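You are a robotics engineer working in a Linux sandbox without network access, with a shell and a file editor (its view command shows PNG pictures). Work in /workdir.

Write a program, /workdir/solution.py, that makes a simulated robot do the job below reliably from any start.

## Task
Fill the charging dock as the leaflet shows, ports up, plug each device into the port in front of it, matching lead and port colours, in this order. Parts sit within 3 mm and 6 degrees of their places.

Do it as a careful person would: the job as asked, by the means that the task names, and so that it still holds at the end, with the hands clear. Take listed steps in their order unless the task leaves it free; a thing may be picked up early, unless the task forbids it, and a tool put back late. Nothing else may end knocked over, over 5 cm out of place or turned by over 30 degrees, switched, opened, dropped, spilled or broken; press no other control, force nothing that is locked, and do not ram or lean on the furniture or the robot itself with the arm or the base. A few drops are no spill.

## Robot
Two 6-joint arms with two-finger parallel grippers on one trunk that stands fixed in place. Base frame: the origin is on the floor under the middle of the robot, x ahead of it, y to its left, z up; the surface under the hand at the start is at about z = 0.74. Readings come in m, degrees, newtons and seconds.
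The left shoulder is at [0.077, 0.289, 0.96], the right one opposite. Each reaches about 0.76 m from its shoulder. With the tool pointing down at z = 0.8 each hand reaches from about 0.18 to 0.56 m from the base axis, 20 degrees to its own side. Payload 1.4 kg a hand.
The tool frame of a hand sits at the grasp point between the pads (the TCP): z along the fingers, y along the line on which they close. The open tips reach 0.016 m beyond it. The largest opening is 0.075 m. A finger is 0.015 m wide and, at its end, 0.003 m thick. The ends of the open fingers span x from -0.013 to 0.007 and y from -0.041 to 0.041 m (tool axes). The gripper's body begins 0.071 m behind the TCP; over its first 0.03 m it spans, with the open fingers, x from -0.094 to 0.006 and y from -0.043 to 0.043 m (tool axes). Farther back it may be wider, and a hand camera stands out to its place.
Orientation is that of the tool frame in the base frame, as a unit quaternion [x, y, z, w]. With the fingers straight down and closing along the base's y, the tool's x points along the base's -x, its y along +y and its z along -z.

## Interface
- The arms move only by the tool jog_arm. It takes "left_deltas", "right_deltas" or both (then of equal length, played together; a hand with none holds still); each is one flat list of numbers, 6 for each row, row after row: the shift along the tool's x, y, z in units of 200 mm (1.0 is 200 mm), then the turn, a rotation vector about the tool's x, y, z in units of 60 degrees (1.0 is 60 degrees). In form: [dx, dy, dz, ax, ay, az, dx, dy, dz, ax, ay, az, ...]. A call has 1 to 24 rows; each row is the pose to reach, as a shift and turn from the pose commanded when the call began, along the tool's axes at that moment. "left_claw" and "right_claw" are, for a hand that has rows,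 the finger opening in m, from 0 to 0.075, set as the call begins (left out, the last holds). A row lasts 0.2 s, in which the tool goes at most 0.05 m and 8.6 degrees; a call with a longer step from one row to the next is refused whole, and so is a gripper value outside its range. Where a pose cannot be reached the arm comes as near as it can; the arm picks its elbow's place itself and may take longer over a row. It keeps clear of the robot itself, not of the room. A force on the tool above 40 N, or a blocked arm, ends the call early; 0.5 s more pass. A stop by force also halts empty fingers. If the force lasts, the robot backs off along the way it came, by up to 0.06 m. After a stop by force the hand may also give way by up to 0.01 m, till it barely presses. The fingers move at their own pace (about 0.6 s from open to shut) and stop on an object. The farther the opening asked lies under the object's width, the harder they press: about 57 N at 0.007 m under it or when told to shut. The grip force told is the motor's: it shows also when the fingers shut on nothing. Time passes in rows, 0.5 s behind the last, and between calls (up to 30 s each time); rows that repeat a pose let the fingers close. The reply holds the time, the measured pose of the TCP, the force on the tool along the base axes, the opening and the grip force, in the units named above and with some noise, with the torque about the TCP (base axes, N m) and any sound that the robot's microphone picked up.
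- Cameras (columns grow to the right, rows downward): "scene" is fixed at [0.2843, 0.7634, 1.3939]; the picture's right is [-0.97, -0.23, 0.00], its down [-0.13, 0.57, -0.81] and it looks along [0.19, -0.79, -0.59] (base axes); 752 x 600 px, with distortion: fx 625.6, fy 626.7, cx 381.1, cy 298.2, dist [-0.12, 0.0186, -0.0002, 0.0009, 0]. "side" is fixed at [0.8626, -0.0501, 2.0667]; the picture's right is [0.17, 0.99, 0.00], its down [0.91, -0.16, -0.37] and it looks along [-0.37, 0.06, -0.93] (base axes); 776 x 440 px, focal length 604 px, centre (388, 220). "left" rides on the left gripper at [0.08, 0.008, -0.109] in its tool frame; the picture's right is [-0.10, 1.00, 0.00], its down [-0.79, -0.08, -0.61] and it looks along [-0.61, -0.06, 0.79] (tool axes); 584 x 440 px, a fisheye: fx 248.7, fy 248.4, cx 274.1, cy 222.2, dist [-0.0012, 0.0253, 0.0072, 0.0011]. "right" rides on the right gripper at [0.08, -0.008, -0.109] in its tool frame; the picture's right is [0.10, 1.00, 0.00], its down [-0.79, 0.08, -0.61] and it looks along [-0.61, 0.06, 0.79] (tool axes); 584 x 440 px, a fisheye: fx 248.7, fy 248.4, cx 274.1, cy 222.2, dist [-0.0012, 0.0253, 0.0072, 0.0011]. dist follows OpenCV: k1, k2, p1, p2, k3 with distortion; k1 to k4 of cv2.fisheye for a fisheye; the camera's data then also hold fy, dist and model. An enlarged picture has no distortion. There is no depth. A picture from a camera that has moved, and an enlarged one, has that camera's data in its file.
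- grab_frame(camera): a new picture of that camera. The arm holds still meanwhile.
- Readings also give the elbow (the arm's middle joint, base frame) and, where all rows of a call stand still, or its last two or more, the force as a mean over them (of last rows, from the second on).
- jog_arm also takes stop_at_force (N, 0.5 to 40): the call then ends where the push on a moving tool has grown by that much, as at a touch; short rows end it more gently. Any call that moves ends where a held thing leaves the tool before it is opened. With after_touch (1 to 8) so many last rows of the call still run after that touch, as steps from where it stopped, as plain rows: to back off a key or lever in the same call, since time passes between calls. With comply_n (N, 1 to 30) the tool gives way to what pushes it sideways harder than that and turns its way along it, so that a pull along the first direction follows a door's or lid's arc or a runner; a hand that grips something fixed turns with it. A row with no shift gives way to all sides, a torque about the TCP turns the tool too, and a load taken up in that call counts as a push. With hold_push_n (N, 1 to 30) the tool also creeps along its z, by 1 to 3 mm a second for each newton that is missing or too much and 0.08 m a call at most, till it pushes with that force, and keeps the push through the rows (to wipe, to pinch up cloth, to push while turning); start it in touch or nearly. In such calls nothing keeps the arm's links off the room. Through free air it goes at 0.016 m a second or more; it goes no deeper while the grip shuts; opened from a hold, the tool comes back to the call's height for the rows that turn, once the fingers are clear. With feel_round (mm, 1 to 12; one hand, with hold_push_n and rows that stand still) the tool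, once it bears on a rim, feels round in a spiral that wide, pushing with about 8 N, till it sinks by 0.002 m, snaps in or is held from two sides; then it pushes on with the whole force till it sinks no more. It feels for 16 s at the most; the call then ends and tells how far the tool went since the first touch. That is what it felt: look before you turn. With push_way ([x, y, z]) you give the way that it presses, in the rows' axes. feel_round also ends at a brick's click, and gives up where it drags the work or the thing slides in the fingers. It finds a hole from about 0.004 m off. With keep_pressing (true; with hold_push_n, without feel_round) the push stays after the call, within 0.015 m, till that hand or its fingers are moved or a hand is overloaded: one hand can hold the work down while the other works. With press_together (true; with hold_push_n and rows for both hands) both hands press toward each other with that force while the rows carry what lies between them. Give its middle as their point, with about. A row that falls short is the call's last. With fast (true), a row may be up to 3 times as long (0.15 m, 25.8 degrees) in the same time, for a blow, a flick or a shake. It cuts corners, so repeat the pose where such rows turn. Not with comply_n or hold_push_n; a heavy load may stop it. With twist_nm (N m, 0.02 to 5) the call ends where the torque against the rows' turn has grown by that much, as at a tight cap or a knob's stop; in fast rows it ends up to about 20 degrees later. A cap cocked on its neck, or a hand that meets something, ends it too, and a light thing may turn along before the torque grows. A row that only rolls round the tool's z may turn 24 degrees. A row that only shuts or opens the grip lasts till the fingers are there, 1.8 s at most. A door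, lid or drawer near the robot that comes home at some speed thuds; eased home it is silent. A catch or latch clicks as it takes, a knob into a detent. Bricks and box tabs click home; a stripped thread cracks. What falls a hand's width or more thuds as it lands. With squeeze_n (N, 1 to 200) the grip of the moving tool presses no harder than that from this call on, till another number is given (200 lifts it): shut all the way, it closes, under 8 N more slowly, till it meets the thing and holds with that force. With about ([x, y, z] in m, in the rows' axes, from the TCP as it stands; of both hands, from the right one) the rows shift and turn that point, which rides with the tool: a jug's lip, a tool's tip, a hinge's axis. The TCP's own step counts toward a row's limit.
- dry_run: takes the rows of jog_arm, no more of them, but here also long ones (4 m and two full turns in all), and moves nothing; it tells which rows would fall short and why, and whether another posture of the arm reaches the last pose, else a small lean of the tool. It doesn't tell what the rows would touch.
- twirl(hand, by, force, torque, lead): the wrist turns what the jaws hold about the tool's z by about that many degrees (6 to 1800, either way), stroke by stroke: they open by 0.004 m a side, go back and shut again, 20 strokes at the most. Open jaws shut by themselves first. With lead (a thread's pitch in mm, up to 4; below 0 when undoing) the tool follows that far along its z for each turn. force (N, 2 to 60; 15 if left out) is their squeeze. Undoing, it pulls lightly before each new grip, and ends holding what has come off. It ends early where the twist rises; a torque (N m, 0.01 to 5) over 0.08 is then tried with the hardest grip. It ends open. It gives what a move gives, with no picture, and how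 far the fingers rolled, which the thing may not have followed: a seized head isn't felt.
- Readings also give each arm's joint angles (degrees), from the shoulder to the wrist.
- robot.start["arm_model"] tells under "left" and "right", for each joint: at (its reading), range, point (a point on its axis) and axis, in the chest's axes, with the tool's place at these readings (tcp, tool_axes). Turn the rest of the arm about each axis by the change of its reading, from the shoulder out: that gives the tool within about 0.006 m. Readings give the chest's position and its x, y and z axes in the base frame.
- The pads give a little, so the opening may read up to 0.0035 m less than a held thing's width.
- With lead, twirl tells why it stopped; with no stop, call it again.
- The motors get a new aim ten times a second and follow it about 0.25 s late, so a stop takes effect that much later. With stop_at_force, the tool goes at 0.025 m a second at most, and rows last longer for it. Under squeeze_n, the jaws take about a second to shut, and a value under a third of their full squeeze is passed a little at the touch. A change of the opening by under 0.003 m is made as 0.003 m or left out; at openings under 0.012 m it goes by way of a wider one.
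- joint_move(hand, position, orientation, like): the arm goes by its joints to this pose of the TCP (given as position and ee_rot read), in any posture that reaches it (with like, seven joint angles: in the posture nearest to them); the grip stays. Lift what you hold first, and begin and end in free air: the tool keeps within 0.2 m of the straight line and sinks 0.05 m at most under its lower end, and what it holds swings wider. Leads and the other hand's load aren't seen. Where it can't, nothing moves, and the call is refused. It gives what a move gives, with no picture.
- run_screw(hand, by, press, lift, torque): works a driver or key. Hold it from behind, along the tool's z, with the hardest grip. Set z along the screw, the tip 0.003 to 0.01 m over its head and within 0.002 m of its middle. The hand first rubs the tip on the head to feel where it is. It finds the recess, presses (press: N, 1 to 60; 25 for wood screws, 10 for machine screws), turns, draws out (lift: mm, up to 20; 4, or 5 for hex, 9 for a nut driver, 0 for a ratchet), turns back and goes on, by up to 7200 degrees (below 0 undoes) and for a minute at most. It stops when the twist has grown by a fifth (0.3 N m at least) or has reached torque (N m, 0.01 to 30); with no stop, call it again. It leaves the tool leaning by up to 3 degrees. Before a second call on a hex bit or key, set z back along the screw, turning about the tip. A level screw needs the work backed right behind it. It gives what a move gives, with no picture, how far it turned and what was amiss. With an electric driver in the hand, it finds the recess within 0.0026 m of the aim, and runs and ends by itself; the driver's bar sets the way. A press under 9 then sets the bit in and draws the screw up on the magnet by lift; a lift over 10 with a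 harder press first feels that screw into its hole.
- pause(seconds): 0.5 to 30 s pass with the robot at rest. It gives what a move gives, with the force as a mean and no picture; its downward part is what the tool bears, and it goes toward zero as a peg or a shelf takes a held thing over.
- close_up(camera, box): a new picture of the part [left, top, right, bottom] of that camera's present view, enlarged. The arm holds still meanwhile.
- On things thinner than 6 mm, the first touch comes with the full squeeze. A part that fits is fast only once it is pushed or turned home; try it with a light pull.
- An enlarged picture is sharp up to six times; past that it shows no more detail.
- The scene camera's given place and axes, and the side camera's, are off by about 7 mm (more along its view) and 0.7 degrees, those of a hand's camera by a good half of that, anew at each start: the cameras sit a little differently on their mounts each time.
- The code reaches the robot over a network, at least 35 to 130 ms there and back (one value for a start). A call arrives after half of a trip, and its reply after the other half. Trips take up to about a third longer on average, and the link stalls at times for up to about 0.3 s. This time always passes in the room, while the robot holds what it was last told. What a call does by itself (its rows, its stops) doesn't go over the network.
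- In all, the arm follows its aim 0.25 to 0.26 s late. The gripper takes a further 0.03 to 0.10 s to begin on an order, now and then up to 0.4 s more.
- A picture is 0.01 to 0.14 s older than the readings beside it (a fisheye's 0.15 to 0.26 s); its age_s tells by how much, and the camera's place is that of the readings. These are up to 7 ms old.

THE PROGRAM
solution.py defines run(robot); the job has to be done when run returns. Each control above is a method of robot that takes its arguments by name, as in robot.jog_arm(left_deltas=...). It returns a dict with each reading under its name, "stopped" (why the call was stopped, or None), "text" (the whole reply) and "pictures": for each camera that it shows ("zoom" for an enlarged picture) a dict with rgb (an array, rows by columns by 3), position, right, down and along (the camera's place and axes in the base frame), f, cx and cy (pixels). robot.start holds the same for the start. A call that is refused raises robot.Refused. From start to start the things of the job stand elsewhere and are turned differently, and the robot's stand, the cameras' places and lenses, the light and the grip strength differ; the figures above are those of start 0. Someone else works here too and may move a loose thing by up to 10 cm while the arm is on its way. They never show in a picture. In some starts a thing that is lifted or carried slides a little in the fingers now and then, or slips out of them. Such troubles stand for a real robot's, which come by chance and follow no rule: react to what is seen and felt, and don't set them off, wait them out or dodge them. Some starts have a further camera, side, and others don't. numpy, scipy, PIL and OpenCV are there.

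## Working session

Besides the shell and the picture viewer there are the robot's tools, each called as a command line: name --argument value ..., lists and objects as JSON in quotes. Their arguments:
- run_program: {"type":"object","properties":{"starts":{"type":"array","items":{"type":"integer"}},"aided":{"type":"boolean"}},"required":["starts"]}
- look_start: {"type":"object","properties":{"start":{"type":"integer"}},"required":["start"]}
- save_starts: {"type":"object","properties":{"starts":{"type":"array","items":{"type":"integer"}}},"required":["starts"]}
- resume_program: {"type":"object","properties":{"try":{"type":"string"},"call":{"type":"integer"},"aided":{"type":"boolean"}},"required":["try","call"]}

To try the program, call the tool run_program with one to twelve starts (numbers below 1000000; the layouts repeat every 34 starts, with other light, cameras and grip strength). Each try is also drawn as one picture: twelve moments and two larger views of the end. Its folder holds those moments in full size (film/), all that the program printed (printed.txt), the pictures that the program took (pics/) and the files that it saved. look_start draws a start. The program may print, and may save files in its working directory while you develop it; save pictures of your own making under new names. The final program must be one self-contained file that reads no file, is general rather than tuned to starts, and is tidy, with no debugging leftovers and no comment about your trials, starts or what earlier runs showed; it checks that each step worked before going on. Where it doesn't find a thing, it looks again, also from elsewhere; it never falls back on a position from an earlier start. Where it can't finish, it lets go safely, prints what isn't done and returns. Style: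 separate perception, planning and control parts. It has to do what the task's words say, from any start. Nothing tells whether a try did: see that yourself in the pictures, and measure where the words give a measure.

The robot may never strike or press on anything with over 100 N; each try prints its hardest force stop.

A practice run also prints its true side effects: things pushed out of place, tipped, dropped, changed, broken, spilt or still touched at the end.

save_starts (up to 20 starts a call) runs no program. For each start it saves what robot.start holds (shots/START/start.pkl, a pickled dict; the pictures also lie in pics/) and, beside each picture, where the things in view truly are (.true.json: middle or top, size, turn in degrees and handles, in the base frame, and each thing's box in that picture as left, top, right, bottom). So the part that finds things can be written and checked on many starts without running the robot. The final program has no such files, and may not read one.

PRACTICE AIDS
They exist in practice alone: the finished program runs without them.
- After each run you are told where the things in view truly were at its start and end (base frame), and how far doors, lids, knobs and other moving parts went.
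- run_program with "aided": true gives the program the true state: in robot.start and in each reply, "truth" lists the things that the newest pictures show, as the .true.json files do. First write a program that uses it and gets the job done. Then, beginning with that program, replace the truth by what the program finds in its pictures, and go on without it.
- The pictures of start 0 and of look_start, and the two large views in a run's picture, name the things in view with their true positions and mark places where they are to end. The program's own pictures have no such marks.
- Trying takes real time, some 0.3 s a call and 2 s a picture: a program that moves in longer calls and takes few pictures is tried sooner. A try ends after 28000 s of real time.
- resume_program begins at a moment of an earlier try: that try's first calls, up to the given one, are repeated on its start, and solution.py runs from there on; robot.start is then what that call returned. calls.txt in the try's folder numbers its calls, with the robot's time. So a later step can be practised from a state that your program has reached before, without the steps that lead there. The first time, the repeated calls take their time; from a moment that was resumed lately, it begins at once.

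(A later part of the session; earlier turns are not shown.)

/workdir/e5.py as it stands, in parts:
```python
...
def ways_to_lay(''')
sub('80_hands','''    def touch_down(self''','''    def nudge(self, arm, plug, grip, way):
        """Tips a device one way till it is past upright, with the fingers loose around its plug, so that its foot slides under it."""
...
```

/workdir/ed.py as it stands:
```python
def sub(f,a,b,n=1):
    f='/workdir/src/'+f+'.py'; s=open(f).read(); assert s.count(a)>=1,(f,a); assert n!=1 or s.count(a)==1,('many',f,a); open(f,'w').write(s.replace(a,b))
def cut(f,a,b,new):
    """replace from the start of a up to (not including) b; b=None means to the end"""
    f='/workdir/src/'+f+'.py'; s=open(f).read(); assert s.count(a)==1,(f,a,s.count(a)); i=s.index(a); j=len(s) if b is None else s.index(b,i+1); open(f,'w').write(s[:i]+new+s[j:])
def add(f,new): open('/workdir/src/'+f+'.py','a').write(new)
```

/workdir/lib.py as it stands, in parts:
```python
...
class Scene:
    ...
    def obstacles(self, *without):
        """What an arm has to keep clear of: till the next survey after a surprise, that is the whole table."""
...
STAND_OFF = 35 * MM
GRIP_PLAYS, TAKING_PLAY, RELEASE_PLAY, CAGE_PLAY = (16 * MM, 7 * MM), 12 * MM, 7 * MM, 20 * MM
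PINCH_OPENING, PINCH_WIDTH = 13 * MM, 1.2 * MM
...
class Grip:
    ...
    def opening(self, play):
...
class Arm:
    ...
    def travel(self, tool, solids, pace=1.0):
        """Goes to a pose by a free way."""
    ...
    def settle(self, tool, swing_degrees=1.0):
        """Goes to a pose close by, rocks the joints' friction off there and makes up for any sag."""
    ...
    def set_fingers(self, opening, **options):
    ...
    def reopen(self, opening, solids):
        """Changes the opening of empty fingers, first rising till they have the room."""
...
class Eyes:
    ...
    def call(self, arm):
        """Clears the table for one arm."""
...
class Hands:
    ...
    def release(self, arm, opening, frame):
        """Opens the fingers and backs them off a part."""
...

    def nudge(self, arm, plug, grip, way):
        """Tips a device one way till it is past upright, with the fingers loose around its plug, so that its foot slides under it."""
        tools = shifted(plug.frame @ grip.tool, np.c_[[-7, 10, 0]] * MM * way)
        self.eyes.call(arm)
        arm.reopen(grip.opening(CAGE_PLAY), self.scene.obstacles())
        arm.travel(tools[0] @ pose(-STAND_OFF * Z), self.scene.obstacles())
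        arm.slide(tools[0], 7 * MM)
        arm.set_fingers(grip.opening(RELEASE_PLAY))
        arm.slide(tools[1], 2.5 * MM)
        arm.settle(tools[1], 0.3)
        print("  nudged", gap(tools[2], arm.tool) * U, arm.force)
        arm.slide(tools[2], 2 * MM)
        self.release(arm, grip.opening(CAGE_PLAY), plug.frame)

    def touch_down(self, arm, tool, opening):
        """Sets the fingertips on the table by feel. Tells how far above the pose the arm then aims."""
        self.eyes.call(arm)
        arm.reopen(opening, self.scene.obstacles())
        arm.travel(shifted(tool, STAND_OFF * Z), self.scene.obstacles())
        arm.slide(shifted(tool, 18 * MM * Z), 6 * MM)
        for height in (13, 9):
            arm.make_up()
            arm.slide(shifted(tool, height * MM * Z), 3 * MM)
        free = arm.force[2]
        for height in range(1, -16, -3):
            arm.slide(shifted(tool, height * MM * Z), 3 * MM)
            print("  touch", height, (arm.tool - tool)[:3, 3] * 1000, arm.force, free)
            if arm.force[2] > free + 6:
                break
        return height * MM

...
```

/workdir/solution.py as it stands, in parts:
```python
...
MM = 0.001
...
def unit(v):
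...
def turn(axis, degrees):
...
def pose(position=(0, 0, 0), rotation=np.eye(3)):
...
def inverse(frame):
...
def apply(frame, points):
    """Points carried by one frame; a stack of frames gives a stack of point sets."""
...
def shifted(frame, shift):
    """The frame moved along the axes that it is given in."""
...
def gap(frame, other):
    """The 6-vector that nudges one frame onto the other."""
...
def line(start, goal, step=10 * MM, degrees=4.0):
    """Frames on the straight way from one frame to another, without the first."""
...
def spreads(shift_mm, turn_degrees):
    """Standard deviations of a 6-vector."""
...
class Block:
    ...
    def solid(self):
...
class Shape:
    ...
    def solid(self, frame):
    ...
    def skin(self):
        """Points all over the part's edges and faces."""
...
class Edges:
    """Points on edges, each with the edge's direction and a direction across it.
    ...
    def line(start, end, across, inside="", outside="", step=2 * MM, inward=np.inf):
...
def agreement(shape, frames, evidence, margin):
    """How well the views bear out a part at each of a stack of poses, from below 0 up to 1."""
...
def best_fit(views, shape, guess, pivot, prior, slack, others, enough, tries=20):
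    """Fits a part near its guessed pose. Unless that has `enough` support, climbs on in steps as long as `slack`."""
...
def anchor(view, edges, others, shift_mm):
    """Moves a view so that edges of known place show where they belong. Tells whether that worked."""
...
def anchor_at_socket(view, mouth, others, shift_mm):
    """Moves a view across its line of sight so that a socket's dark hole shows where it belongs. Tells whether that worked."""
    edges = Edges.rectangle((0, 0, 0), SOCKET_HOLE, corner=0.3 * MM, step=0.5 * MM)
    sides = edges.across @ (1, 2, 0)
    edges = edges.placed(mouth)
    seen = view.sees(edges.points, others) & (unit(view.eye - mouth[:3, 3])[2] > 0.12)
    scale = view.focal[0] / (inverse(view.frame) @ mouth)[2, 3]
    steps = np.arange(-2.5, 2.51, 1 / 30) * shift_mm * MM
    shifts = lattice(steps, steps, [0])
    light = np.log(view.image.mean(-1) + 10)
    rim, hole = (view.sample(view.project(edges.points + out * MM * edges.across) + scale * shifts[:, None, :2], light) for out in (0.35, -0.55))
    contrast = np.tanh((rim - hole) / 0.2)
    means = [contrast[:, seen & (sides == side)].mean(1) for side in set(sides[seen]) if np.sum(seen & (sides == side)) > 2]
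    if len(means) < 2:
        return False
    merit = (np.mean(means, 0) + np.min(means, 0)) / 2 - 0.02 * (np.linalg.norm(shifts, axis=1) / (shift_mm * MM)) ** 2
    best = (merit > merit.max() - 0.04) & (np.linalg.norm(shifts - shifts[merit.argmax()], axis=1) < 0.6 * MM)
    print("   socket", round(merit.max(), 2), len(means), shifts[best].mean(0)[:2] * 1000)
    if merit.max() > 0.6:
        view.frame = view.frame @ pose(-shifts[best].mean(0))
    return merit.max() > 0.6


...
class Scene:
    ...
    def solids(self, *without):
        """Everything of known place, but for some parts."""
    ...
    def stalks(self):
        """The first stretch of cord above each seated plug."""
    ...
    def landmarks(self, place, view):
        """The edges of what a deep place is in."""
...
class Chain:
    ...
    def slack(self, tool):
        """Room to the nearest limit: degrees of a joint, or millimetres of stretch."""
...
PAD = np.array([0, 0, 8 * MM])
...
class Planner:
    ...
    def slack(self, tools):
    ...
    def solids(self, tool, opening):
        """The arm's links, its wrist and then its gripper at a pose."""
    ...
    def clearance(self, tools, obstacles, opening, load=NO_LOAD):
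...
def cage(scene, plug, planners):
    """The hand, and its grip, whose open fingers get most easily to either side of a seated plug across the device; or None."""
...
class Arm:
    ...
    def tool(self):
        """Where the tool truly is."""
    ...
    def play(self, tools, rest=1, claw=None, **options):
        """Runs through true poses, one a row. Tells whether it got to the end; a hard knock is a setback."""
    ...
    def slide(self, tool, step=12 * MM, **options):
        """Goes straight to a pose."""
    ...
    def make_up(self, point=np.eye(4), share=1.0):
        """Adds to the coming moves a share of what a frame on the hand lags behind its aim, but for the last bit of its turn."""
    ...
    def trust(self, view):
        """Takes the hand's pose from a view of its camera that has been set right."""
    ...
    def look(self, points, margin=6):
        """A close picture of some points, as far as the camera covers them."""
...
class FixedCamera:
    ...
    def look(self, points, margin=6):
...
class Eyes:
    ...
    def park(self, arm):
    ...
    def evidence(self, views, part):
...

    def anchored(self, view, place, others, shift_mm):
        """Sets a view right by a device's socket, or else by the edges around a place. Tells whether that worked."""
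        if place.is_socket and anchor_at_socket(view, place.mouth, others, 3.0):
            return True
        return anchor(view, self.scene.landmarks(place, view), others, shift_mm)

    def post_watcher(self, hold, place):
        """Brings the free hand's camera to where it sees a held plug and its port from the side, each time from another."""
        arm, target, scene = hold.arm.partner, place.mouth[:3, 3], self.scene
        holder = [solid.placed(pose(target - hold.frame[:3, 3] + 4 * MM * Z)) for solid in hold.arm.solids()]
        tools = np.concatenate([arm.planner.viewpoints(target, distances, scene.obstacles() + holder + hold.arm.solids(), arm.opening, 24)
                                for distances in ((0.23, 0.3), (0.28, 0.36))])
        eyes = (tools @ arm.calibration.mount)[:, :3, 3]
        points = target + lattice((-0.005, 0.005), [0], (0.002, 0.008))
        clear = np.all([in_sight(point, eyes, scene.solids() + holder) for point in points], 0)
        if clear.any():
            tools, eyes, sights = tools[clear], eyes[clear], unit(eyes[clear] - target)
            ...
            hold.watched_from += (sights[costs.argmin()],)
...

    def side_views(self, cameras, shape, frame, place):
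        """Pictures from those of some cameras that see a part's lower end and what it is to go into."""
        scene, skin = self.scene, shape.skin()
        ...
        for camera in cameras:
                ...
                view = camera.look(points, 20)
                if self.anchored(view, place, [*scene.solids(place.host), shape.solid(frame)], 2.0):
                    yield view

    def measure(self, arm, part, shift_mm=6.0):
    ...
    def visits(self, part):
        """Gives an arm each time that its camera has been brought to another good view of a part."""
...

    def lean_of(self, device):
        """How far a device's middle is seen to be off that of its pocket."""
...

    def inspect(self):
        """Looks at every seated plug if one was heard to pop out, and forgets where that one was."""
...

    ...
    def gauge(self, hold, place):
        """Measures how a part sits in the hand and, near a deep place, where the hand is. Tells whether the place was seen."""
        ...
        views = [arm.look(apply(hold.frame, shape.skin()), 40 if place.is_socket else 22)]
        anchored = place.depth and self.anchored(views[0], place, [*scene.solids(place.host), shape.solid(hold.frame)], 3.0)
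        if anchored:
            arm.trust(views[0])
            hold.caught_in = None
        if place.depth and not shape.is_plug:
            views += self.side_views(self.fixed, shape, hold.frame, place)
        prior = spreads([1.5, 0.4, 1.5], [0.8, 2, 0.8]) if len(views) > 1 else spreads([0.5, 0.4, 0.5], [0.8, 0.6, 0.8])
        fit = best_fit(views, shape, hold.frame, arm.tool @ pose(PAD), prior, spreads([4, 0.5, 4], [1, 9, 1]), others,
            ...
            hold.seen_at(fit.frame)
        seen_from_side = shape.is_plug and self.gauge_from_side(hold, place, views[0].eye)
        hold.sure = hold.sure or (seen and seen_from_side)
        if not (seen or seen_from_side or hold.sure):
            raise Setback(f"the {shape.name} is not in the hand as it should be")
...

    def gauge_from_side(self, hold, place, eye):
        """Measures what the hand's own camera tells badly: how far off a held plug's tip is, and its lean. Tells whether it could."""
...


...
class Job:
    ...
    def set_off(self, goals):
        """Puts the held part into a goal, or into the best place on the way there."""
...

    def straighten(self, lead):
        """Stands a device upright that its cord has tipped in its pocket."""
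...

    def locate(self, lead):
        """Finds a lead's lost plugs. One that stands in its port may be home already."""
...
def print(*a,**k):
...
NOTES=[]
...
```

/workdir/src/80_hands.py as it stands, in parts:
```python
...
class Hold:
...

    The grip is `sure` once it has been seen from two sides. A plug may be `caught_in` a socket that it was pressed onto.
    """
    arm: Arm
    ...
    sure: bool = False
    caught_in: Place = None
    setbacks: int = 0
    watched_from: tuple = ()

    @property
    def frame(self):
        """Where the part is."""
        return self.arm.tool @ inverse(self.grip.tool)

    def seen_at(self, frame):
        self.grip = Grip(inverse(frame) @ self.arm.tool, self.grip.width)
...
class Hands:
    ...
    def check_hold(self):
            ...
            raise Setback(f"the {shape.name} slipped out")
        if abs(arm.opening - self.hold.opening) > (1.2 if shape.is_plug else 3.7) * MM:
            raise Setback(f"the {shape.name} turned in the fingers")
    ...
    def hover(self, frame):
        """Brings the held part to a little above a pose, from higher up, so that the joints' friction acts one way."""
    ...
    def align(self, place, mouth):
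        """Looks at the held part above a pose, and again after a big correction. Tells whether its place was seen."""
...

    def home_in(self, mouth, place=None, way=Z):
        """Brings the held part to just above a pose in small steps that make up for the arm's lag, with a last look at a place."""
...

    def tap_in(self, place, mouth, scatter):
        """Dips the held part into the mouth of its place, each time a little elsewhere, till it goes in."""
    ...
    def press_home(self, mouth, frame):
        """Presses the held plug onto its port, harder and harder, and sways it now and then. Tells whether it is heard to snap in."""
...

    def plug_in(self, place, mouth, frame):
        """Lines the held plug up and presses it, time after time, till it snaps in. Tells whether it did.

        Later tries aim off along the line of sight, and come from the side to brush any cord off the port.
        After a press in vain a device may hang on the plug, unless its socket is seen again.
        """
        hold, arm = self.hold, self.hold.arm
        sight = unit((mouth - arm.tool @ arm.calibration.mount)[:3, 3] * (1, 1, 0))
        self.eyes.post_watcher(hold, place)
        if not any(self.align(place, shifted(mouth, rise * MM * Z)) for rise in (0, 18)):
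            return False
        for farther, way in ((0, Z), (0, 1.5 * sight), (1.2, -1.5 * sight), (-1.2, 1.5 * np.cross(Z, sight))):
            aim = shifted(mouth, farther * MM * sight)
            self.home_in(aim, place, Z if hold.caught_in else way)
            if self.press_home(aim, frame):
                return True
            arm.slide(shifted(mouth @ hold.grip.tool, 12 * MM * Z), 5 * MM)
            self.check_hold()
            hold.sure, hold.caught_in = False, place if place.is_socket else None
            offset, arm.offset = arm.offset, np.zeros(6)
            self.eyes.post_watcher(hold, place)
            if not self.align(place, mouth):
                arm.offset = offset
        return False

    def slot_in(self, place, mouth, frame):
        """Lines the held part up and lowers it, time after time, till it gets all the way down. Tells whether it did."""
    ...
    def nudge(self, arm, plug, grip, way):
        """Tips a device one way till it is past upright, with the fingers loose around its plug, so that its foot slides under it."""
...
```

View /workdir/pics/a.png

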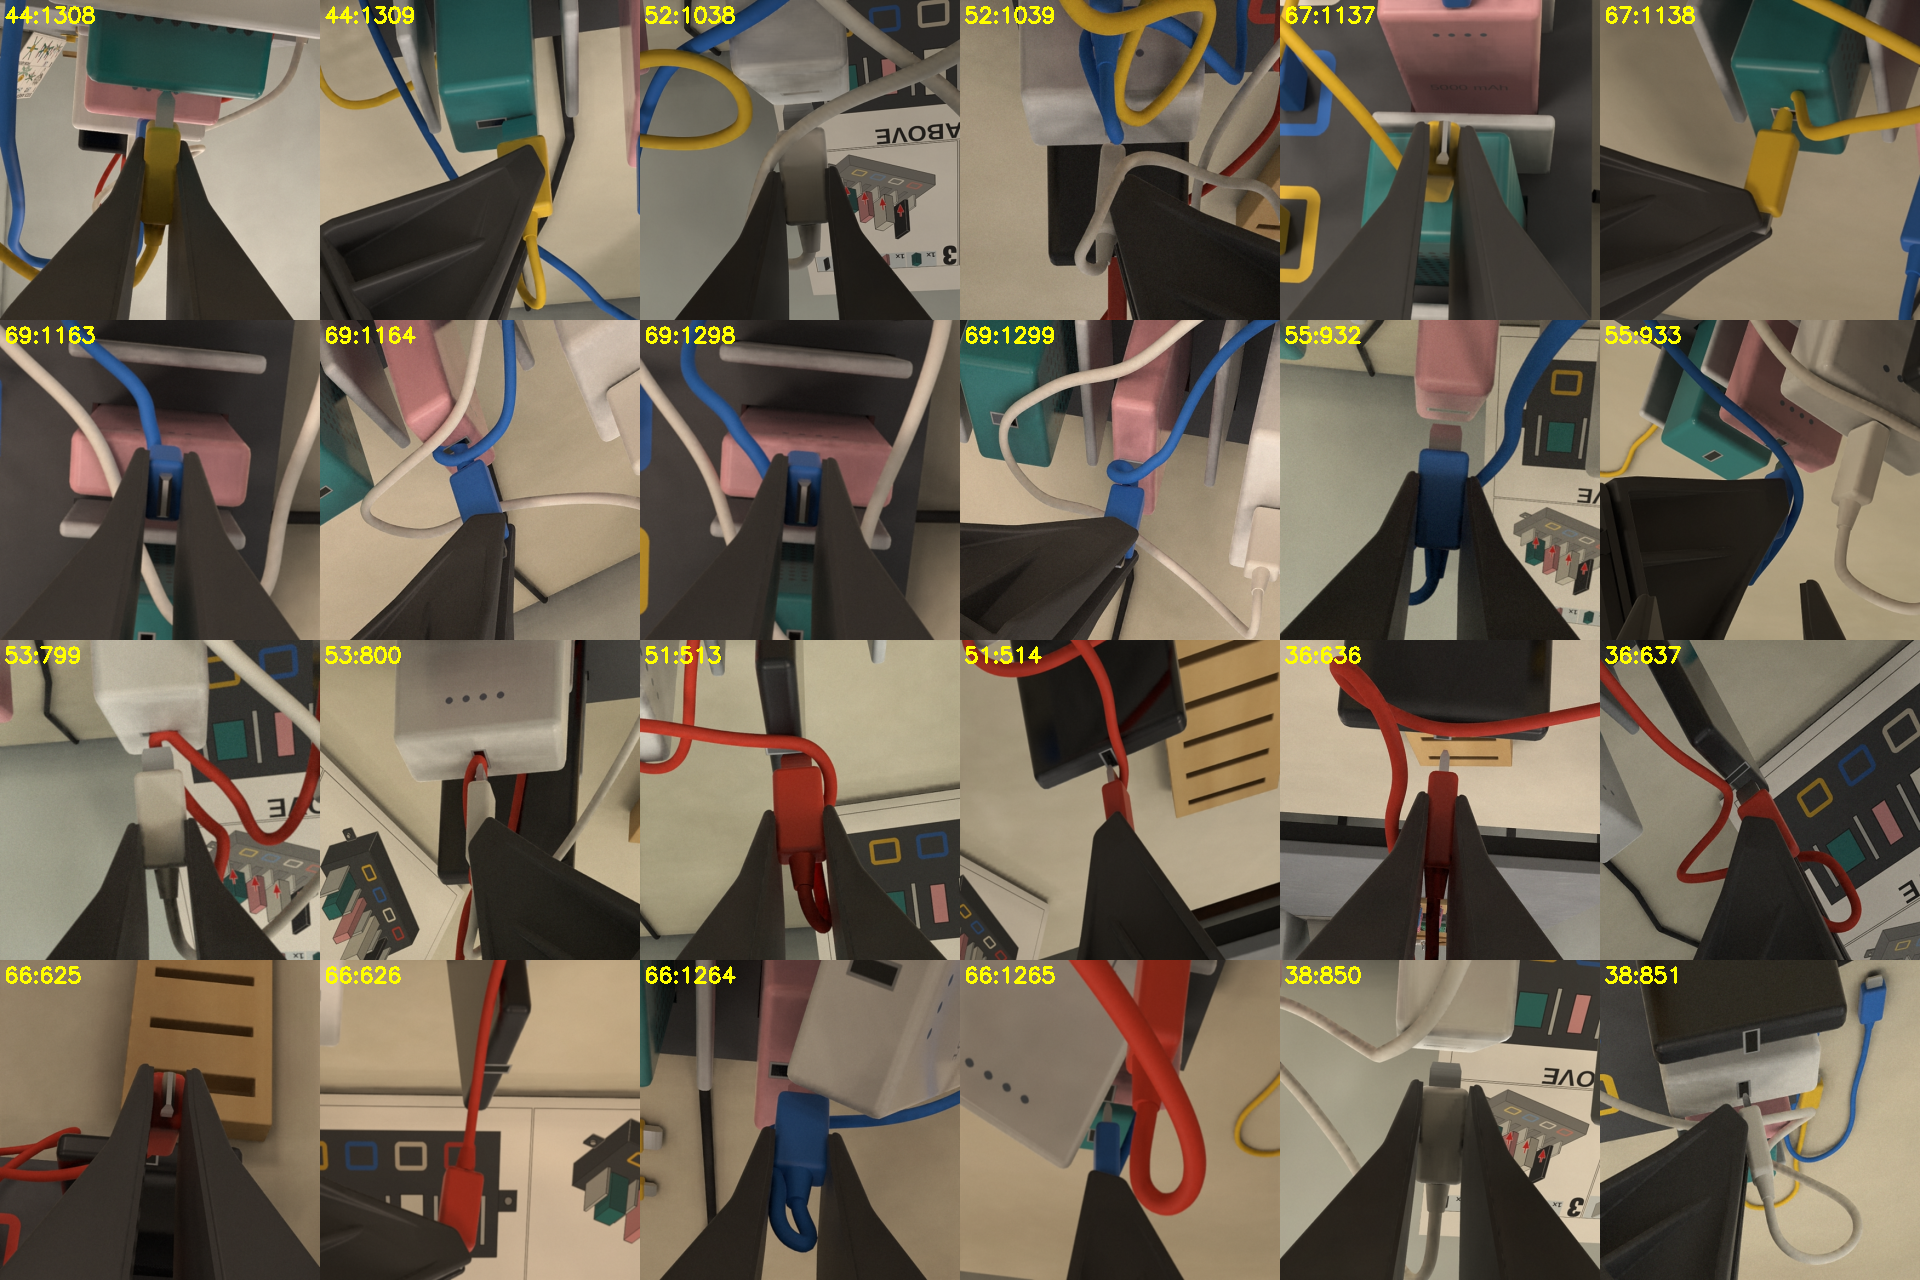

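```bash
cd /workdir && cat > e6.py <<'E'
from ed import *
sub('36_fit','''shows where it belongs. Tells whether that worked."""
    edges = Edges.rectangle''','''shows where it belongs.

    Tells how clearly the hole shows, up to 1; if it doesn't, that is 0 and the view stays.
    """
    edges = Edges.rectangle''')
sub('36_fit','''    if len(means) < 2:
        return False''','''    if len(means) < 2:
        return 0.0''')
cut('36_fit','    if merit.max() > 0.6:',None,'''    if merit.max() < 0.6:
        return 0.0
    view.frame = view.frame @ pose(-shifts[best].mean(0))
    return merit.max()
''')
cut('72_eyes','    def anchored(self','    def post_watcher','''    def anchored(self, view, place, others, shift_mm):
        """Sets a view right by a device's socket, or else by the edges around a place. Tells how well that went, from 0 to 1."""
        by_edges = lambda: float(anchor(view, self.scene.landmarks(place, view), others, shift_mm))
        return (anchor_at_socket(view, place.mouth, others, 3.0) or by_edges() / 2) if place.is_socket else by_edges()

''')
sub('72_eyes','''and what it is to go into."""''','''and what it is to go into, each with how well."""''')
sub('72_eyes','''                if self.anchored(view, place, [*scene.solids(place.host), shape.solid(frame)], 2.0):
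                    yield view
''','''                clarity = self.anchored(view, place, [*scene.solids(place.host), shape.solid(frame)], 2.0)
                if clarity:
                    yield view, clarity
''')
sub('72_eyes','''        anchored = place.depth and self.anchored(views[0], place, [*scene.solids(place.host), shape.solid(hold.frame)], 3.0)
        if anchored:
            arm.trust(views[0])
            hold.caught_in = None
        if place.depth and not shape.is_plug:
            views += self.side_views(self.fixed, shape, hold.frame, place)
''','''        hold.clarity = anchored = place.depth and self.anchored(views[0], place, [*scene.solids(place.host), shape.solid(hold.frame)], 3.0)
        if anchored:
            arm.trust(views[0])
        if place.depth and not shape.is_plug:
            views += [view for view, _ in self.side_views(self.fixed, shape, hold.frame, place)]
''')
sub('72_eyes','''self.gauge_from_side(hold, place, views[0].eye)
        hold.sure = hold.sure or (seen and seen_from_side)
''','''self.gauge_from_side(hold, place, views[0])
        hold.sure = hold.sure or (seen and seen_from_side)
        if anchored or hold.clarity > 0.8:
            hold.caught_in = None
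''')
cut('72_eyes','    def gauge_from_side',None,'''    def gauge_from_side(self, hold, place, own):
        """Measures what the hand's own view tells badly: how far off the port is, and the plug's lean. Tells whether it could."""
        arm, shape, tip = hold.arm, hold.part.shape, hold.frame[:3, 3]
        sight = unit(tip - own.eye)
        across = unit(np.cross(arm.tool[:3, 1], sight))
        pivot = pose(tip, np.c_[across, np.cross(sight, across), sight])
        for view, clarity in self.side_views([arm.partner, *self.fixed], shape, hold.frame, place):
            fit = best_fit([view], shape, hold.frame, pivot, spreads([0.6, 0.3, 2.5], [0.3, 2.5, 0.3]),
                           spreads([0.6, 0.3, 4], [0.3, 7, 0.3]), self.scene.solids() + self.scene.stalks(), 0.7)
            print("  side", round(fit.support, 2), fit.count, gap(hold.frame, fit.frame) * U)
            NOTES.append(("fit", view.call, shape.name, fit.frame))
            hold.clarity = max(hold.clarity, clarity)
            if fit.support > 0.5:
                farther = (apply(fit.frame @ hold.grip.tool, PAD) - apply(arm.tool, PAD)) @ sight
                own.frame = shifted(own.frame, (farther - np.clip(farther / 2, -MM, MM)) * sight)
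                arm.trust(own)
                hold.seen_at(fit.frame)
                return True
        return False
''')
cut('72_eyes','    def lean_of(self','    def inspect','''    def lean_of(self, plug):
        """How far a device's plug is seen to be off its place, across the pocket, as the device leans."""
        scene, device = self.scene, plug.place.host
        around = np.vstack([apply(device.frame, device.shape.skin()), plug.tail])
        views = [camera.look(around, 25) for camera in self.fixed]
        views += [arm.look(around, 40) for arm in itertools.islice(self.visits(device), 2)]
        views = [view for view in views if self.anchored(view, device.place, scene.solids(), 3.0)] or views
        hinge, leans = device.frame @ pose(device.depth / 2 * Z), np.arange(-5, 5.1, 0.25)
        frames = hinge @ pose(rotation=turn(X, leans)) @ inverse(hinge) @ plug.frame
        scores = agreement(plug.shape, frames, self.evidence(views, plug), 2 * MM) - 0.01 * np.abs(leans)
        for e in self.evidence(views, plug): s_ = agreement(plug.shape, frames, [e], 2 * MM); print("  lean", e.view.call, leans[s_.argmax()], s_[::4])
        return (inverse(plug.frame) @ frames[scores.argmax()])[1, 3] * plug.frame[:3, 1]

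''')
cut('90_job','    def straighten(self','    def locate','''    def straighten(self, plug):
        """Stands a device upright that the cord on its plug has tipped in its pocket."""
        for _ in range(3):
            lean, way = self.eyes.lean_of(plug), cage(self.scene, plug, self.planners)
            print("LEAN", lean * 1000, way is not None)
            if np.linalg.norm(lean) < 5 * MM or way is None:
                return
            self.hands.nudge(self.arms[way[0]], plug, way[1], -unit(lean))

''')
sub('80_hands','''    The grip is `sure` once it has been seen from two sides. A plug may be `caught_in` a socket that it was pressed onto.
''','''    The grip is `sure` once it has been seen from two sides, and `clarity` is how well the part's place showed at the last look.
    A plug may be `caught_in` a socket that it was pressed onto.
''')
sub('80_hands','''    caught_in: Place = None
''','''    clarity: float = 0.0
    caught_in: Place = None
''')
cut('80_hands','    def home_in(self','    def tap_in','''    def brush(self, mouth, way):
        """Sweeps the held plug's tip low across its port, from as far as there is room, to push any cord off it."""
        hold, arm = self.hold, self.hold.arm
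        low = shifted(mouth @ hold.grip.tool, 1.8 * MM * Z)

        def farthest(distances):
            tools = shifted(low, np.c_[distances] * MM * way)
            room = arm.planner.clearance(shifted(tools, 4 * MM * Z), self.scene.solids() + arm.partner.solids(), arm.opening)
            return tools[np.argmax((room > MM) & (arm.planner.slack(tools) > 2) | (np.array(distances) == 0))]

        start, end = farthest([-22, -16, -10, 0]), farthest([9, 5, 0])
        corners = arm.aim, shifted(start, 13 * MM * Z), start, end
        arm.play(np.concatenate([line(a, b, 5 * MM) for a, b in zip(corners, corners[1:])]))

    def home_in(self, mouth, place=None, brushing=np.zeros(3)):
        """Brings the held part to just above a pose in small steps that make up for the arm's lag, with a last look at a place."""
        hold = self.hold
        if brushing.any():
            self.brush(mouth, brushing)
        else:
            self.hover(mouth)
        for distance in (5.8, 4.3, 2.8, 1.8, 0.8, 0.3, 0):
            if distance == 1.8 and place is not None:
                self.eyes.gauge(hold, place)
            if distance < 0.8 and np.abs(gap(mouth, hold.frame)[:2]).max() < 0.55 * MM:
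                break
            height = 1.2 + (min(distance, 2.3) if brushing.any() else distance)
            hold.arm.make_up(inverse(hold.grip.tool), 0.7)
            hold.arm.slide(shifted(mouth @ hold.grip.tool, (height * Z + max(distance - 2.5, 0) * brushing) * MM))
            print("  home", gap(mouth, hold.frame) * U, hold.arm.force)

''')
cut('80_hands','    def plug_in(self','    def slot_in','''    def plug_in(self, place, mouth, frame):
        """Lines the held plug up and presses it, time after time, till it snaps in. Tells whether it did.

        Later tries brush across the port first, each another way. The first two don't press unless all is in plain sight.
        After a press in vain a device may hang on the plug, till its socket is seen again.
        """
        hold, arm = self.hold, self.hold.arm
        self.eyes.post_watcher(hold, place)
        if not any(self.align(place, shifted(mouth, rise * MM * Z)) for rise in (0, 18)) and not hold.sure:
            return False
        for attempt, brushing in enumerate((0 * X, X, -X, Y, unit(X - Y))):
            self.home_in(mouth, place, brushing * (hold.caught_in is None))
            print("  TRY", attempt, hold.sure, round(hold.clarity, 2), hold.caught_in is not None)
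            if attempt > 1 or hold.caught_in or not place.is_socket or (hold.sure and hold.clarity > 0.75):
                if self.press_home(mouth, frame):
                    return True
                hold.sure, hold.caught_in = False, place if place.is_socket and not hold.has_turned else None
            arm.slide(shifted(mouth @ hold.grip.tool, 12 * MM * Z), 5 * MM)
            self.eyes.post_watcher(hold, place)
            self.align(place, mouth)
        return False

''')
sub('80_hands','''    def seen_at(self, frame):''','''    @property
    def has_turned(self):
        return abs(self.arm.opening - self.opening) > (1.2 if self.part.shape.is_plug else 3.7) * MM

    def seen_at(self, frame):''')
sub('80_hands','''        if abs(arm.opening - self.hold.opening) > (1.2 if shape.is_plug else 3.7) * MM:''','''        if self.hold.has_turned:''')
E
python3 e6.py; cat > exp/t1.py <<'E'
def go(job,robot):
    S=job.scene
    job.set_off([S.leads[1].socket])
    for a in job.arms: job.eyes.park(a)
    print(job.eyes.lean_of(S.leads[0].narrow))
    job.straighten(S.leads[0].narrow)
E
sed -i 's/(0 \* X, X, -X, Y, unit(X - Y))/(X, -X, Y, unit(X - Y))/' src/80_hands.py; python3 res.py 029_start66 865 exp/t1.py;  sed -i 's/((X, -X, Y, unit(X - Y))/((0 * X, X, -X, Y, unit(X - Y))/' src/80_hands.py; grep -n "unit(X - Y)" src/80_hands.py solution.py
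```

```text
029_start66 index 865 call 865 snaps [68, 77, 105, 114, 139, 147, 175, 184, 202, 211, 229, 239, 259, 267, 296, 304, 324, 332, 350, 358, 430, 439, 473, 493, 528, 541, 576, 587, 605, 643, 657, 670, 680, 710, 739, 776, 787, 800, 835, 845, 852, 865, 905, 922, 942, 955, 969, 986, 1003, 1022, 1039, 1073, 1083, 1119, 1128, 1140, 1149, 1180, 1194, 1208, 1218, 1231, 1246, 1289, 1303]
src/80_hands.py:304:        for attempt, brushing in enumerate((0 * X, X, -X, Y, unit(X - Y))):
solution.py:2889:        for attempt, brushing in enumerate((X, -X, Y, unit(X - Y))):
```

resume_program --try "029_start66" --call 865

```text
start 66: the program ran to its end; ended at 1822 s after 80 calls; force stops 0; side effects: none; picture: runs/033_start66/film.png
truly, at the start (base frame, m): dock divider middle [0.529, 0.271, 0.775], turned -90.0 degrees; dock divider middle [0.529, 0.235, 0.775], turned -90.0 degrees; dock divider middle [0.529, 0.199, 0.775], turned -90.0 degrees; dock divider middle [0.528, 0.163, 0.775], turned -90.0 degrees; dock divider middle [0.528, 0.127, 0.775], turned -90.0 degrees; small phone middle [0.528, 0.091, 0.807], turned -90.0 degrees; big battery pack middle [0.588, 0.021, 0.792], turned 84.0 degrees; slim battery pack middle [0.592, -0.082, 0.786], turned 135.0 degrees; pocket speaker middle [0.373, 0.043, 0.78], turned -57.0 degrees; short red lead middle [0.411, -0.319, 0.742]; wide red plug middle [0.353, -0.236, 0.744], turned 24.0 degrees; narrow red plug middle [0.388, -0.221, 0.744], turned 24.0 degrees; short white lead middle [0.705, -0.364, 0.742]; wide white plug middle [0.704, -0.262, 0.744], turned -10.0 degrees; narrow white plug middle [0.741, -0.27, 0.744], turned -10.0 degrees; short blue lead middle [0.552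, -0.352, 0.742]
truly, at the end (base frame, m): dock divider middle [0.502, -0.212, 0.79], turned -90.0 degrees; dock divider middle [0.502, -0.156, 0.79], turned -90.0 degrees; dock divider middle [0.502, -0.044, 0.79], turned -90.0 degrees; dock divider middle [0.502, -0.1, 0.79], turned -90.0 degrees; dock divider middle [0.502, 0.011, 0.79], turned -90.0 degrees; small phone middle [0.502, -0.013, 0.816], turned -90.0 degrees; big battery pack middle [0.502, -0.072, 0.806], turned 90.0 degrees; slim battery pack middle [0.502, -0.128, 0.8], turned 90.0 degrees; pocket speaker middle [0.502, -0.184, 0.794], turned -90.0 degrees; short red lead middle [0.481, 0.034, 0.859]; wide red plug middle [0.432, -0.016, 0.785], turned 90.0 degrees; narrow red plug middle [0.503, -0.007, 0.888], turned 90.0 degrees; short white lead middle [0.491, -0.118, 0.868]; wide white plug middle [0.432, -0.072, 0.785], turned -91.0 degrees; narrow white plug middle [0.501, -0.072, 0.868], turned 90.0 degrees; short blue lead middle [0.552, -0.352, 0.742]
0 [0. 0. 0. 0. 0. 0. 0. 0. 0. 0. 0.]
[72]   lean 70 -3.5 [ 0.27  0.45  0.35  0.23  0.1   0.   -0.2  -0.39 -0.48 -0.52 -0.47]
[72] LEAN [-0.02  6.97  0.  ] True
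[77]   nudged [-0.47 -9.89  0.39 -0.1  -0.05  0.14] [-3.4 -1.5 -0.5]
[80] real 261 cpu 13
```

```bash
cd /workdir && cut -c1-210 runs/033_start66/out.txt | head -90
```

```text
[0] PUT 0.3 True [497.88 -75.97 851.5 ]
[2]   WATCH 29 28 [-0.24 -0.84  0.48] -0.35
[5]    socket 0.95 4 [-0.4   0.39]
[5]   gauge narrow white plug 1 0.84 92 0.28 [-0.2  -0.02 -0.08  0.11  0.14  0.04]
[6]    socket 0.99 4 [1.03 1.48]
[6]   side 0.72 60 [-1.21  0.05 -0.3  -0.    0.15  0.02]
[6]   align [-1.29 -1.32 10.5  -0.19  0.43 -0.25]
[8]   home [-3.31 -0.53  1.06 -0.38 -0.    0.05] [ 1.3 -2.   0.7]
[9]   home [-2.02 -0.74  2.98 -0.08 -0.16 -0.1 ] [ 3.7 -4.4  0.1]
[10]   home [-0.99  0.5   3.24 -0.02 -0.16 -0.01] [ 1.2 -1.1  0.6]
[11]    socket 0.78 4 [-2.08  0.17]
[11]   gauge narrow white plug 1 0.83 91 0.42 [-0.17  0.04  0.06  0.2   0.15  0.07]
[12]    socket 0.99 3 [0.82 1.31]
[12]   side 0.79 72 [-1.46  0.08 -0.44 -0.02 -0.53  0.01]
[13]   home [ 0.03  0.24  3.14  0.03 -0.31 -0.24] [ 2.1 -1.3  0.1]
[14]   home [ 0.86  1.16  3.31  0.03 -0.31 -0.24] [ 0.5 -0.5  1.5]
[15]   home [ 0.5  -0.16  1.13  0.08 -0.31 -0.14] [ 1.4 -1.9 -0.3]
[15]   TRY 0 True 0.99 False
[16]   dip [-0.39 -0.02  6.23  0.3   0.09  0.01] [ 2.2 -2.5  2.3]
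[17]   press 5 0 [ 0.46  0.1   2.98 -0.11 -0.05 -0.03] [-0.9  0.3  6.4] set()
[18]   press 10 0 [ 0.65 -2.68 -1.83 -1.04 -0.23 -0.06] [-0.4  0.4 13.6] set()
[19]   press 10 3.5 [ 0.66 -2.94 -4.41 -0.83 -0.39  0.34] [-0.7  0.7 10.2] {'snap'}
[22]   down [ 0.09 -1.84  0.04 -0.23  0.46  0.43] [-0.5  0.9  0.2] True
[35]    anchor 0.92 156 [ 0.04 -0.01 -0.02 -0.06  0.08 -0.02]
[35]    anchor 0.76 387 [-0.22  0.06  0.45 -0.04  0.12 -0.  ]
[35]    anchor 0.51 54 [ 0.07 -0.13 -0.23  0.07  0.   -0.02]
[35]    anchor 0.44 49 [-0.58  0.99  0.16 -0.05  0.04  0.13]
[35]   lean 28 -3.75 [ 0.45  0.46  0.45  0.36  0.26  0.16  0.03 -0.11 -0.18 -0.22 -0.25]
[35]   lean 29 -3.5 [ 0.19  0.55  0.47  0.06 -0.16 -0.2  -0.36 -0.56 -0.59 -0.46 -0.42]
[35]   lean 32 -4.25 [ 0.08  0.51  0.51  0.02 -0.09 -0.15 -0.32 -0.5  -0.57 -0.49 -0.42]
[35] [-0.    0.01  0.  ]
[41]    anchor 0.93 183 [-0.   -0.16  0.1  -0.08  0.08 -0.01]
[41]    anchor 0.93 41 [-0.17 -0.01 -0.16  0.03  0.03 -0.12]
[41]    anchor 0.89 173 [ 0.78 -0.84  0.21 -0.07  0.05 -0.1 ]
[41]    anchor 0.96 130 [-0.91  1.72  0.05  0.07 -0.09  0.16]
[41]   lean 36 -3.75 [ 0.44  0.44  0.44  0.34  0.25  0.16  0.03 -0.09 -0.17 -0.2  -0.24]
[41]   lean 37 -5.0 [0. 0. 0. 0. 0. 0. 0. 0. 0. 0. 0.]
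[41]   lean 39 -4.0 [ 0.33  0.54  0.52  0.12 -0.06 -0.04 -0.28 -0.43 -0.49 -0.52 -0.45]
[41]   lean 41 -3.0 [0.44 0.47 0.53 0.45 0.37 0.37 0.29 0.22 0.15 0.09 0.01]
[41] LEAN [-0.01  5.57  0.  ] True
[48]   nudged [-0.74 -8.99 -0.4   0.08  0.21 -0.04] [-2.2 -1.4 -1.1]
[57]    anchor 0.93 183 [-0.01 -0.19  0.12 -0.08  0.08 -0.01]
[57]    anchor 0.92 92 [-0.15  0.09  0.39 -0.   -0.01 -0.02]
[57]    anchor 0.54 43 [-1.71 -0.51 -0.86  0.06  0.09  0.06]
[57]    anchor 1.0 191 [ 0.5   0.2   0.34  0.03 -0.09 -0.06]
[57]   lean 52 -3.75 [ 0.3   0.42  0.41  0.32  0.29  0.25  0.15  0.11 -0.04 -0.08 -0.13]
[57]   lean 53 -5.0 [0. 0. 0. 0. 0. 0. 0. 0. 0. 0. 0.]
[57]   lean 55 -4.5 [ 0.2   0.48  0.24  0.06 -0.15 -0.26 -0.47 -0.59 -0.51 -0.43 -0.43]
[57]   lean 57 -3.0 [ 0.34  0.37  0.45  0.35  0.31  0.26  0.16  0.1   0.01 -0.   -0.04]
[57] LEAN [-0.02  6.5   0.  ] True
[63]   nudged [ -0.46 -10.     1.04  -0.14  -0.16   0.03] [1.4 2.1 0. ]
[72]    anchor 0.93 183 [-0.   -0.18  0.11 -0.08  0.08 -0.01]
[72]    anchor 0.97 85 [-0.11  0.09  0.27  0.02 -0.03 -0.02]
[72]    anchor 0.8 127 [-0.89  1.45 -0.11 -0.03  0.01  0.19]
[72]    anchor 0.36 29 [-0.06  0.77 -0.21  0.07 -0.06 -0.04]
[72]   lean 67 -3.75 [ 0.31  0.43  0.37  0.32  0.27  0.2   0.15  0.08 -0.02 -0.09 -0.13]
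[72]   lean 68 -5.0 [0. 0. 0. 0. 0. 0. 0. 0. 0. 0. 0.]
[72]   lean 70 -3.5 [ 0.27  0.45  0.35  0.23  0.1   0.   -0.2  -0.39 -0.48 -0.52 -0.47]
[72] LEAN [-0.02  6.97  0.  ] True
[77]   nudged [-0.47 -9.89  0.39 -0.1  -0.05  0.14] [-3.4 -1.5 -0.5]
[80] real 261 cpu 13
```

```bash
cd /workdir && python3 an52.py 032 66:39:50 | cut -c1-200; python3 an52.py 033 66:42:51 | cut -c1-200; cat > exp/t1.py <<'E'
def tell(robot,what):
    for t in robot.grab_frame(camera='scene')['truth']:
        if any(w in t['name'] for w in ('phone','narrow red')): print('TRUTH',what,t['name'],t['centre'],t['tilt'])
def go(job,robot):
    S=job.scene; H=job.hands
    job.set_off([S.leads[1].socket])
    for a in job.arms: job.eyes.park(a)
    plug=S.leads[0].narrow; hand,grip=cage(S,plug,job.planners); arm=job.arms[hand]; print(arm.name,grip.tool)
    for far in (10,14):
        tools = shifted(plug.frame @ grip.tool, np.c_[[-7, far, 0]] * MM * -Y)
        arm.reopen(grip.opening(CAGE_PLAY), S.obstacles())
        arm.travel(tools[0] @ pose(-STAND_OFF * Z), S.obstacles())
        v=arm.look(apply(plug.place.host.frame,plug.place.host.shape.skin()),40)
        if job.eyes.anchored(v,plug.place.host.place,S.solids(),4.0): arm.trust(v); print('offset',arm.offset*U)
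        arm.slide(tools[0], 7 * MM); tell(robot,'in')
        arm.set_fingers(grip.opening(RELEASE_PLAY))
        arm.slide(tools[1], 2.5 * MM)
        arm.settle(tools[1], 0.3); tell(robot,'pushed'); print(arm.force); arm.look(apply(plug.frame,plug.shape.skin()),40)
        arm.slide(tools[2], 2 * MM); tell(robot,'back'); arm.look(apply(plug.frame,plug.shape.skin()),40)
        arm.set_fingers(grip.opening(CAGE_PLAY)); tell(robot,'open')
        H.release(arm, grip.opening(CAGE_PLAY), plug.frame); tell(robot,'off')
        job.eyes.park(arm); robot.pause(seconds=10); tell(robot,'later')
E
python3 res.py 029_start66 865 exp/t1.py >/dev/null
```

```text
== 66
39 gs; 40 R4 455 16 993 / -28 -46 2 w32 F0  ; 41 R7 475 -7 927 / 0 -40 0 w32 F5  ; 42 R6 496 -7 902 / 0 -40 0 w32 F3  ; 43 R4 497 -7 902 / 0 -40 0 w19 F3  ; 44 R8 498 -23 901 / 0 -40 0 w19 F9  ; 45 R1
== 66
42 R4 498 -78 973 / 102 -44 -4 w32 F1  ; 43 R19 475 -7 926 / 0 -40 0 w32 F5  ; 44 R6 496 -9 899 / 0 -40 -1 w32 F4  ; 45 R4 496 -8 898 / 0 -40 -1 w19 F4  ; 46 R8 497 -24 898 / 0 -40 -1 w19 F3  ; 47 R10
```

resume_program --try "029_start66" --call 865 --aided true

```text
start 66: the program ran to its end; ended at 1809 s after 73 calls; force stops 0; side effects: none; picture: runs/034_start66/film.png
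truly, at the start (base frame, m): dock divider middle [0.529, 0.271, 0.775], turned -90.0 degrees; dock divider middle [0.529, 0.235, 0.775], turned -90.0 degrees; dock divider middle [0.529, 0.199, 0.775], turned -90.0 degrees; dock divider middle [0.528, 0.163, 0.775], turned -90.0 degrees; dock divider middle [0.528, 0.127, 0.775], turned -90.0 degrees; small phone middle [0.528, 0.091, 0.807], turned -90.0 degrees; big battery pack middle [0.588, 0.021, 0.792], turned 84.0 degrees; slim battery pack middle [0.592, -0.082, 0.786], turned 135.0 degrees; pocket speaker middle [0.373, 0.043, 0.78], turned -57.0 degrees; short red lead middle [0.411, -0.319, 0.742]; wide red plug middle [0.353, -0.236, 0.744], turned 24.0 degrees; narrow red plug middle [0.388, -0.221, 0.744], turned 24.0 degrees; short white lead middle [0.705, -0.364, 0.742]; wide white plug middle [0.704, -0.262, 0.744], turned -10.0 degrees; narrow white plug middle [0.741, -0.27, 0.744], turned -10.0 degrees; short blue lead middle [0.552, -0.352, 0.742]
truly, at the end (base frame, m): dock divider middle [0.502, -0.212, 0.79], turned -90.0 degrees; dock divider middle [0.502, -0.156, 0.79], turned -90.0 degrees; dock divider middle [0.502, -0.044, 0.79], turned -90.0 degrees; dock divider middle [0.502, -0.1, 0.79], turned -90.0 degrees; dock divider middle [0.502, 0.011, 0.79], turned -90.0 degrees; small phone middle [0.502, -0.016, 0.816], turned -90.0 degrees; big battery pack middle [0.502, -0.072, 0.806], turned 90.0 degrees; slim battery pack middle [0.502, -0.128, 0.8], turned 90.0 degrees; pocket speaker middle [0.502, -0.184, 0.794], turned -90.0 degrees; short red lead middle [0.48, 0.029, 0.864]; wide red plug middle [0.432, -0.016, 0.785], turned 90.0 degrees; narrow red plug middle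 [0.503, -0.016, 0.888], turned 90.0 degrees; short white lead middle [0.492, -0.118, 0.868]; wide white plug middle [0.432, -0.072, 0.785], turned -90.0 degrees; narrow white plug middle [0.502, -0.072, 0.868], turned 90.0 degrees; short blue lead middle [0.552, -0.352, 0.742]
 0.888] 5
[68] TRUTH off small phone [0.502, -0.016, 0.816] 0
[68] TRUTH off narrow red plug [0.503, -0.016, 0.888] 4
[73] TRUTH later small phone [0.502, -0.016, 0.816] 0
[73] TRUTH later narrow red plug [0.503, -0.016, 0.888] 4
[73] real 277 cpu 8
```

```bash
cd /workdir && cut -c1-210 runs/034_start66/out.txt | tail -42
```

```text
[15]   home [ 0.36  0.39  1.3   0.26  0.07 -0.  ] [ 5.9 -7.2  0. ]
[15]   TRY 0 True 0.99 False
[16]   dip [-0.84  0.03  6.12  0.12  0.48  0.2 ] [-3.7  4.9  1.1]
[17]   press 5 0 [ 0.3  -0.74  2.55 -0.31  0.03  0.16] [-2.7  2.3  6.5] set()
[18]   press 10 0 [ 0.89 -2.59 -2.37 -1.18 -0.1   0.23] [-1.6  1.2 13.9] set()
[19]   press 10 3.5 [ 1.11 -2.08 -4.65 -0.77 -0.21  0.28] [ 1.2 -1.9 12.3] {'snap'}
[22]   down [-0.94 -0.92 -0.33  0.1   0.99  0.61] [ 0.3 -0.3  0.2] True
[27] right [[-0.77  0.    0.64 -0.01]
 [ 0.    1.    0.    0.  ]
 [-0.64  0.   -0.77  0.03]
 [ 0.    0.    0.    1.  ]]
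[31]    anchor 0.56 72 [ 1.16 -1.09  0.34  0.01 -0.03 -0.22]
[31] offset [ 1.11  1.09 -0.49 -0.13  0.03 -0.17]
[33] TRUTH in small phone [0.502, -0.013, 0.816] 4
[33] TRUTH in narrow red plug [0.502, -0.007, 0.888] 6
[38] TRUTH pushed small phone [0.502, -0.02, 0.816] 4
[38] TRUTH pushed narrow red plug [0.503, -0.024, 0.888] 5
[38] [-6.1 -4.2 -0.4]
[41] TRUTH back small phone [0.502, -0.017, 0.816] 1
[41] TRUTH back narrow red plug [0.503, -0.018, 0.888] 5
[44] TRUTH open small phone [0.502, -0.015, 0.816] 1
[44] TRUTH open narrow red plug [0.503, -0.013, 0.888] 6
[47] TRUTH off small phone [0.502, -0.016, 0.816] 0
[47] TRUTH off narrow red plug [0.503, -0.015, 0.888] 6
[50] TRUTH later small phone [0.502, -0.016, 0.816] 0
[50] TRUTH later narrow red plug [0.503, -0.015, 0.888] 6
[52]    anchor 0.57 77 [ 0.71 -0.88 -0.38  0.03  0.   -0.13]
[52] offset [ 0.35  0.92 -0.78 -0.06 -0.   -0.12]
[54] TRUTH in small phone [0.502, -0.014, 0.816] 3
[54] TRUTH in narrow red plug [0.503, -0.01, 0.888] 7
[59] TRUTH pushed small phone [0.502, -0.02, 0.816] 4
[59] TRUTH pushed narrow red plug [0.503, -0.025, 0.888] 7
[59] [2.1 2.4 0.5]
[62] TRUTH back small phone [0.502, -0.017, 0.816] 1
[62] TRUTH back narrow red plug [0.503, -0.019, 0.888] 5
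[65] TRUTH open small phone [0.502, -0.015, 0.816] 1
[65] TRUTH open narrow red plug [0.503, -0.014, 0.888] 5
[68] TRUTH off small phone [0.502, -0.016, 0.816] 0
[68] TRUTH off narrow red plug [0.503, -0.016, 0.888] 4
[73] TRUTH later small phone [0.502, -0.016, 0.816] 0
[73] TRUTH later narrow red plug [0.503, -0.016, 0.888] 4
[73] real 277 cpu 8
```

```bash
cd /workdir && cat > e7.py <<'E'
from ed import *
sub('56_grip','7 * MM, 20 * MM','7 * MM, 18 * MM')
cut('80_hands','    def nudge(self','    def touch_down','''    def nudge(self, arm, plug, grip, way):
        """Tips a device past upright, with the open fingers around its plug, so that its foot slides under it; then eases it back."""
        start, end, middle = shifted(plug.frame @ grip.tool, np.c_[[-5, 18, 1]] * MM * way)
        self.eyes.call(arm)
        arm.reopen(grip.opening(CAGE_PLAY), self.scene.obstacles())
        arm.travel(start @ pose(-STAND_OFF * Z), self.scene.obstacles())
        arm.slide(start, 7 * MM)
        arm.slide(end, 2.5 * MM)
        arm.slide(middle, 0.8 * MM)
        arm.slide(middle @ pose(-STAND_OFF * Z), 4 * MM)

''')
sub('90_job','np.linalg.norm(lean) < 5 * MM','np.linalg.norm(lean) < 4.5 * MM')
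E
python3 e7.py; cat > exp/t1.py <<'E'
def tell(robot,what):
    for t in robot.grab_frame(camera='scene')['truth']:
        if any(w in t['name'] for w in ('phone',)): print('TRUTH',what,t['name'],t['centre'],t['tilt'])
def go(job,robot):
    S=job.scene; H=job.hands
    job.set_off([S.leads[1].socket])
    plug=S.leads[0].narrow; hand,grip=cage(S,plug,job.planners); arm=job.arms[hand]
    for k in range(3):
        H.nudge(arm,plug,grip,-Y); tell(robot,'nudged')
        if k==0: print(job.eyes.lean_of(plug)*1000); tell(robot,'looked')
        job.eyes.park(arm); tell(robot,'parked')
        if k<2: H.nudge(arm,plug,grip,Y); tell(robot,'tipped')
    robot.pause(seconds=30); tell(robot,'later')
E
python3 res.py 029_start66 865 exp/t1.py >/dev/null
```

```text
(no output)
```

resume_program --try "029_start66" --call 865 --aided true

```text
start 66: the program ran to its end; ended at 1853 s after 71 calls; force stops 0; side effects: none; picture: runs/035_start66/film.png
truly, at the start (base frame, m): dock divider middle [0.529, 0.271, 0.775], turned -90.0 degrees; dock divider middle [0.529, 0.235, 0.775], turned -90.0 degrees; dock divider middle [0.529, 0.199, 0.775], turned -90.0 degrees; dock divider middle [0.528, 0.163, 0.775], turned -90.0 degrees; dock divider middle [0.528, 0.127, 0.775], turned -90.0 degrees; small phone middle [0.528, 0.091, 0.807], turned -90.0 degrees; big battery pack middle [0.588, 0.021, 0.792], turned 84.0 degrees; slim battery pack middle [0.592, -0.082, 0.786], turned 135.0 degrees; pocket speaker middle [0.373, 0.043, 0.78], turned -57.0 degrees; short red lead middle [0.411, -0.319, 0.742]; wide red plug middle [0.353, -0.236, 0.744], turned 24.0 degrees; narrow red plug middle [0.388, -0.221, 0.744], turned 24.0 degrees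; short white lead middle [0.705, -0.364, 0.742]; wide white plug middle [0.704, -0.262, 0.744], turned -10.0 degrees; narrow white plug middle [0.741, -0.27, 0.744], turned -10.0 degrees; short blue lead middle [0.552, -0.352, 0.742]
truly, at the end (base frame, m): dock divider middle [0.502, -0.212, 0.79], turned -90.0 degrees; dock divider middle [0.502, -0.156, 0.79], turned -90.0 degrees; dock divider middle [0.502, -0.044, 0.79], turned -90.0 degrees; dock divider middle [0.502, -0.1, 0.79], turned -90.0 degrees; dock divider middle [0.502, 0.012, 0.79], turned -90.0 degrees; small phone middle [0.501, -0.014, 0.816], turned -90.0 degrees; big battery pack middle [0.502, -0.072, 0.806], turned 90.0 degrees; slim battery pack middle [0.502, -0.128, 0.8], turned 90.0 degrees; pocket speaker middle [0.502, -0.184, 0.794], turned -90.0 degrees; short red lead middle [0.481, 0.033, 0.859]; wide red plug middle [0.432, -0.016, 0.785], turned 89.0 degrees; narrow red plug middle [0.502, -0.011, 0.889], turned 90.0 degrees; short white lead middle [0.492, -0.118, 0.868]; wide white plug middle [0.432, -0.072, 0.785], turned -90.0 degrees; narrow white plug middle [0.502, -0.072, 0.868], turned 90.0 degrees; short blue lead middle [0.552, -0.352, 0.742]
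, 0.816] 2
[61] TRUTH tipped small phone [0.502, -0.013, 0.816] 4
[67] TRUTH nudged small phone [0.501, -0.014, 0.816] 2
[69] TRUTH parked small phone [0.501, -0.014, 0.816] 2
[71] TRUTH later small phone [0.501, -0.014, 0.816] 2
[71] real 228 cpu 9
```

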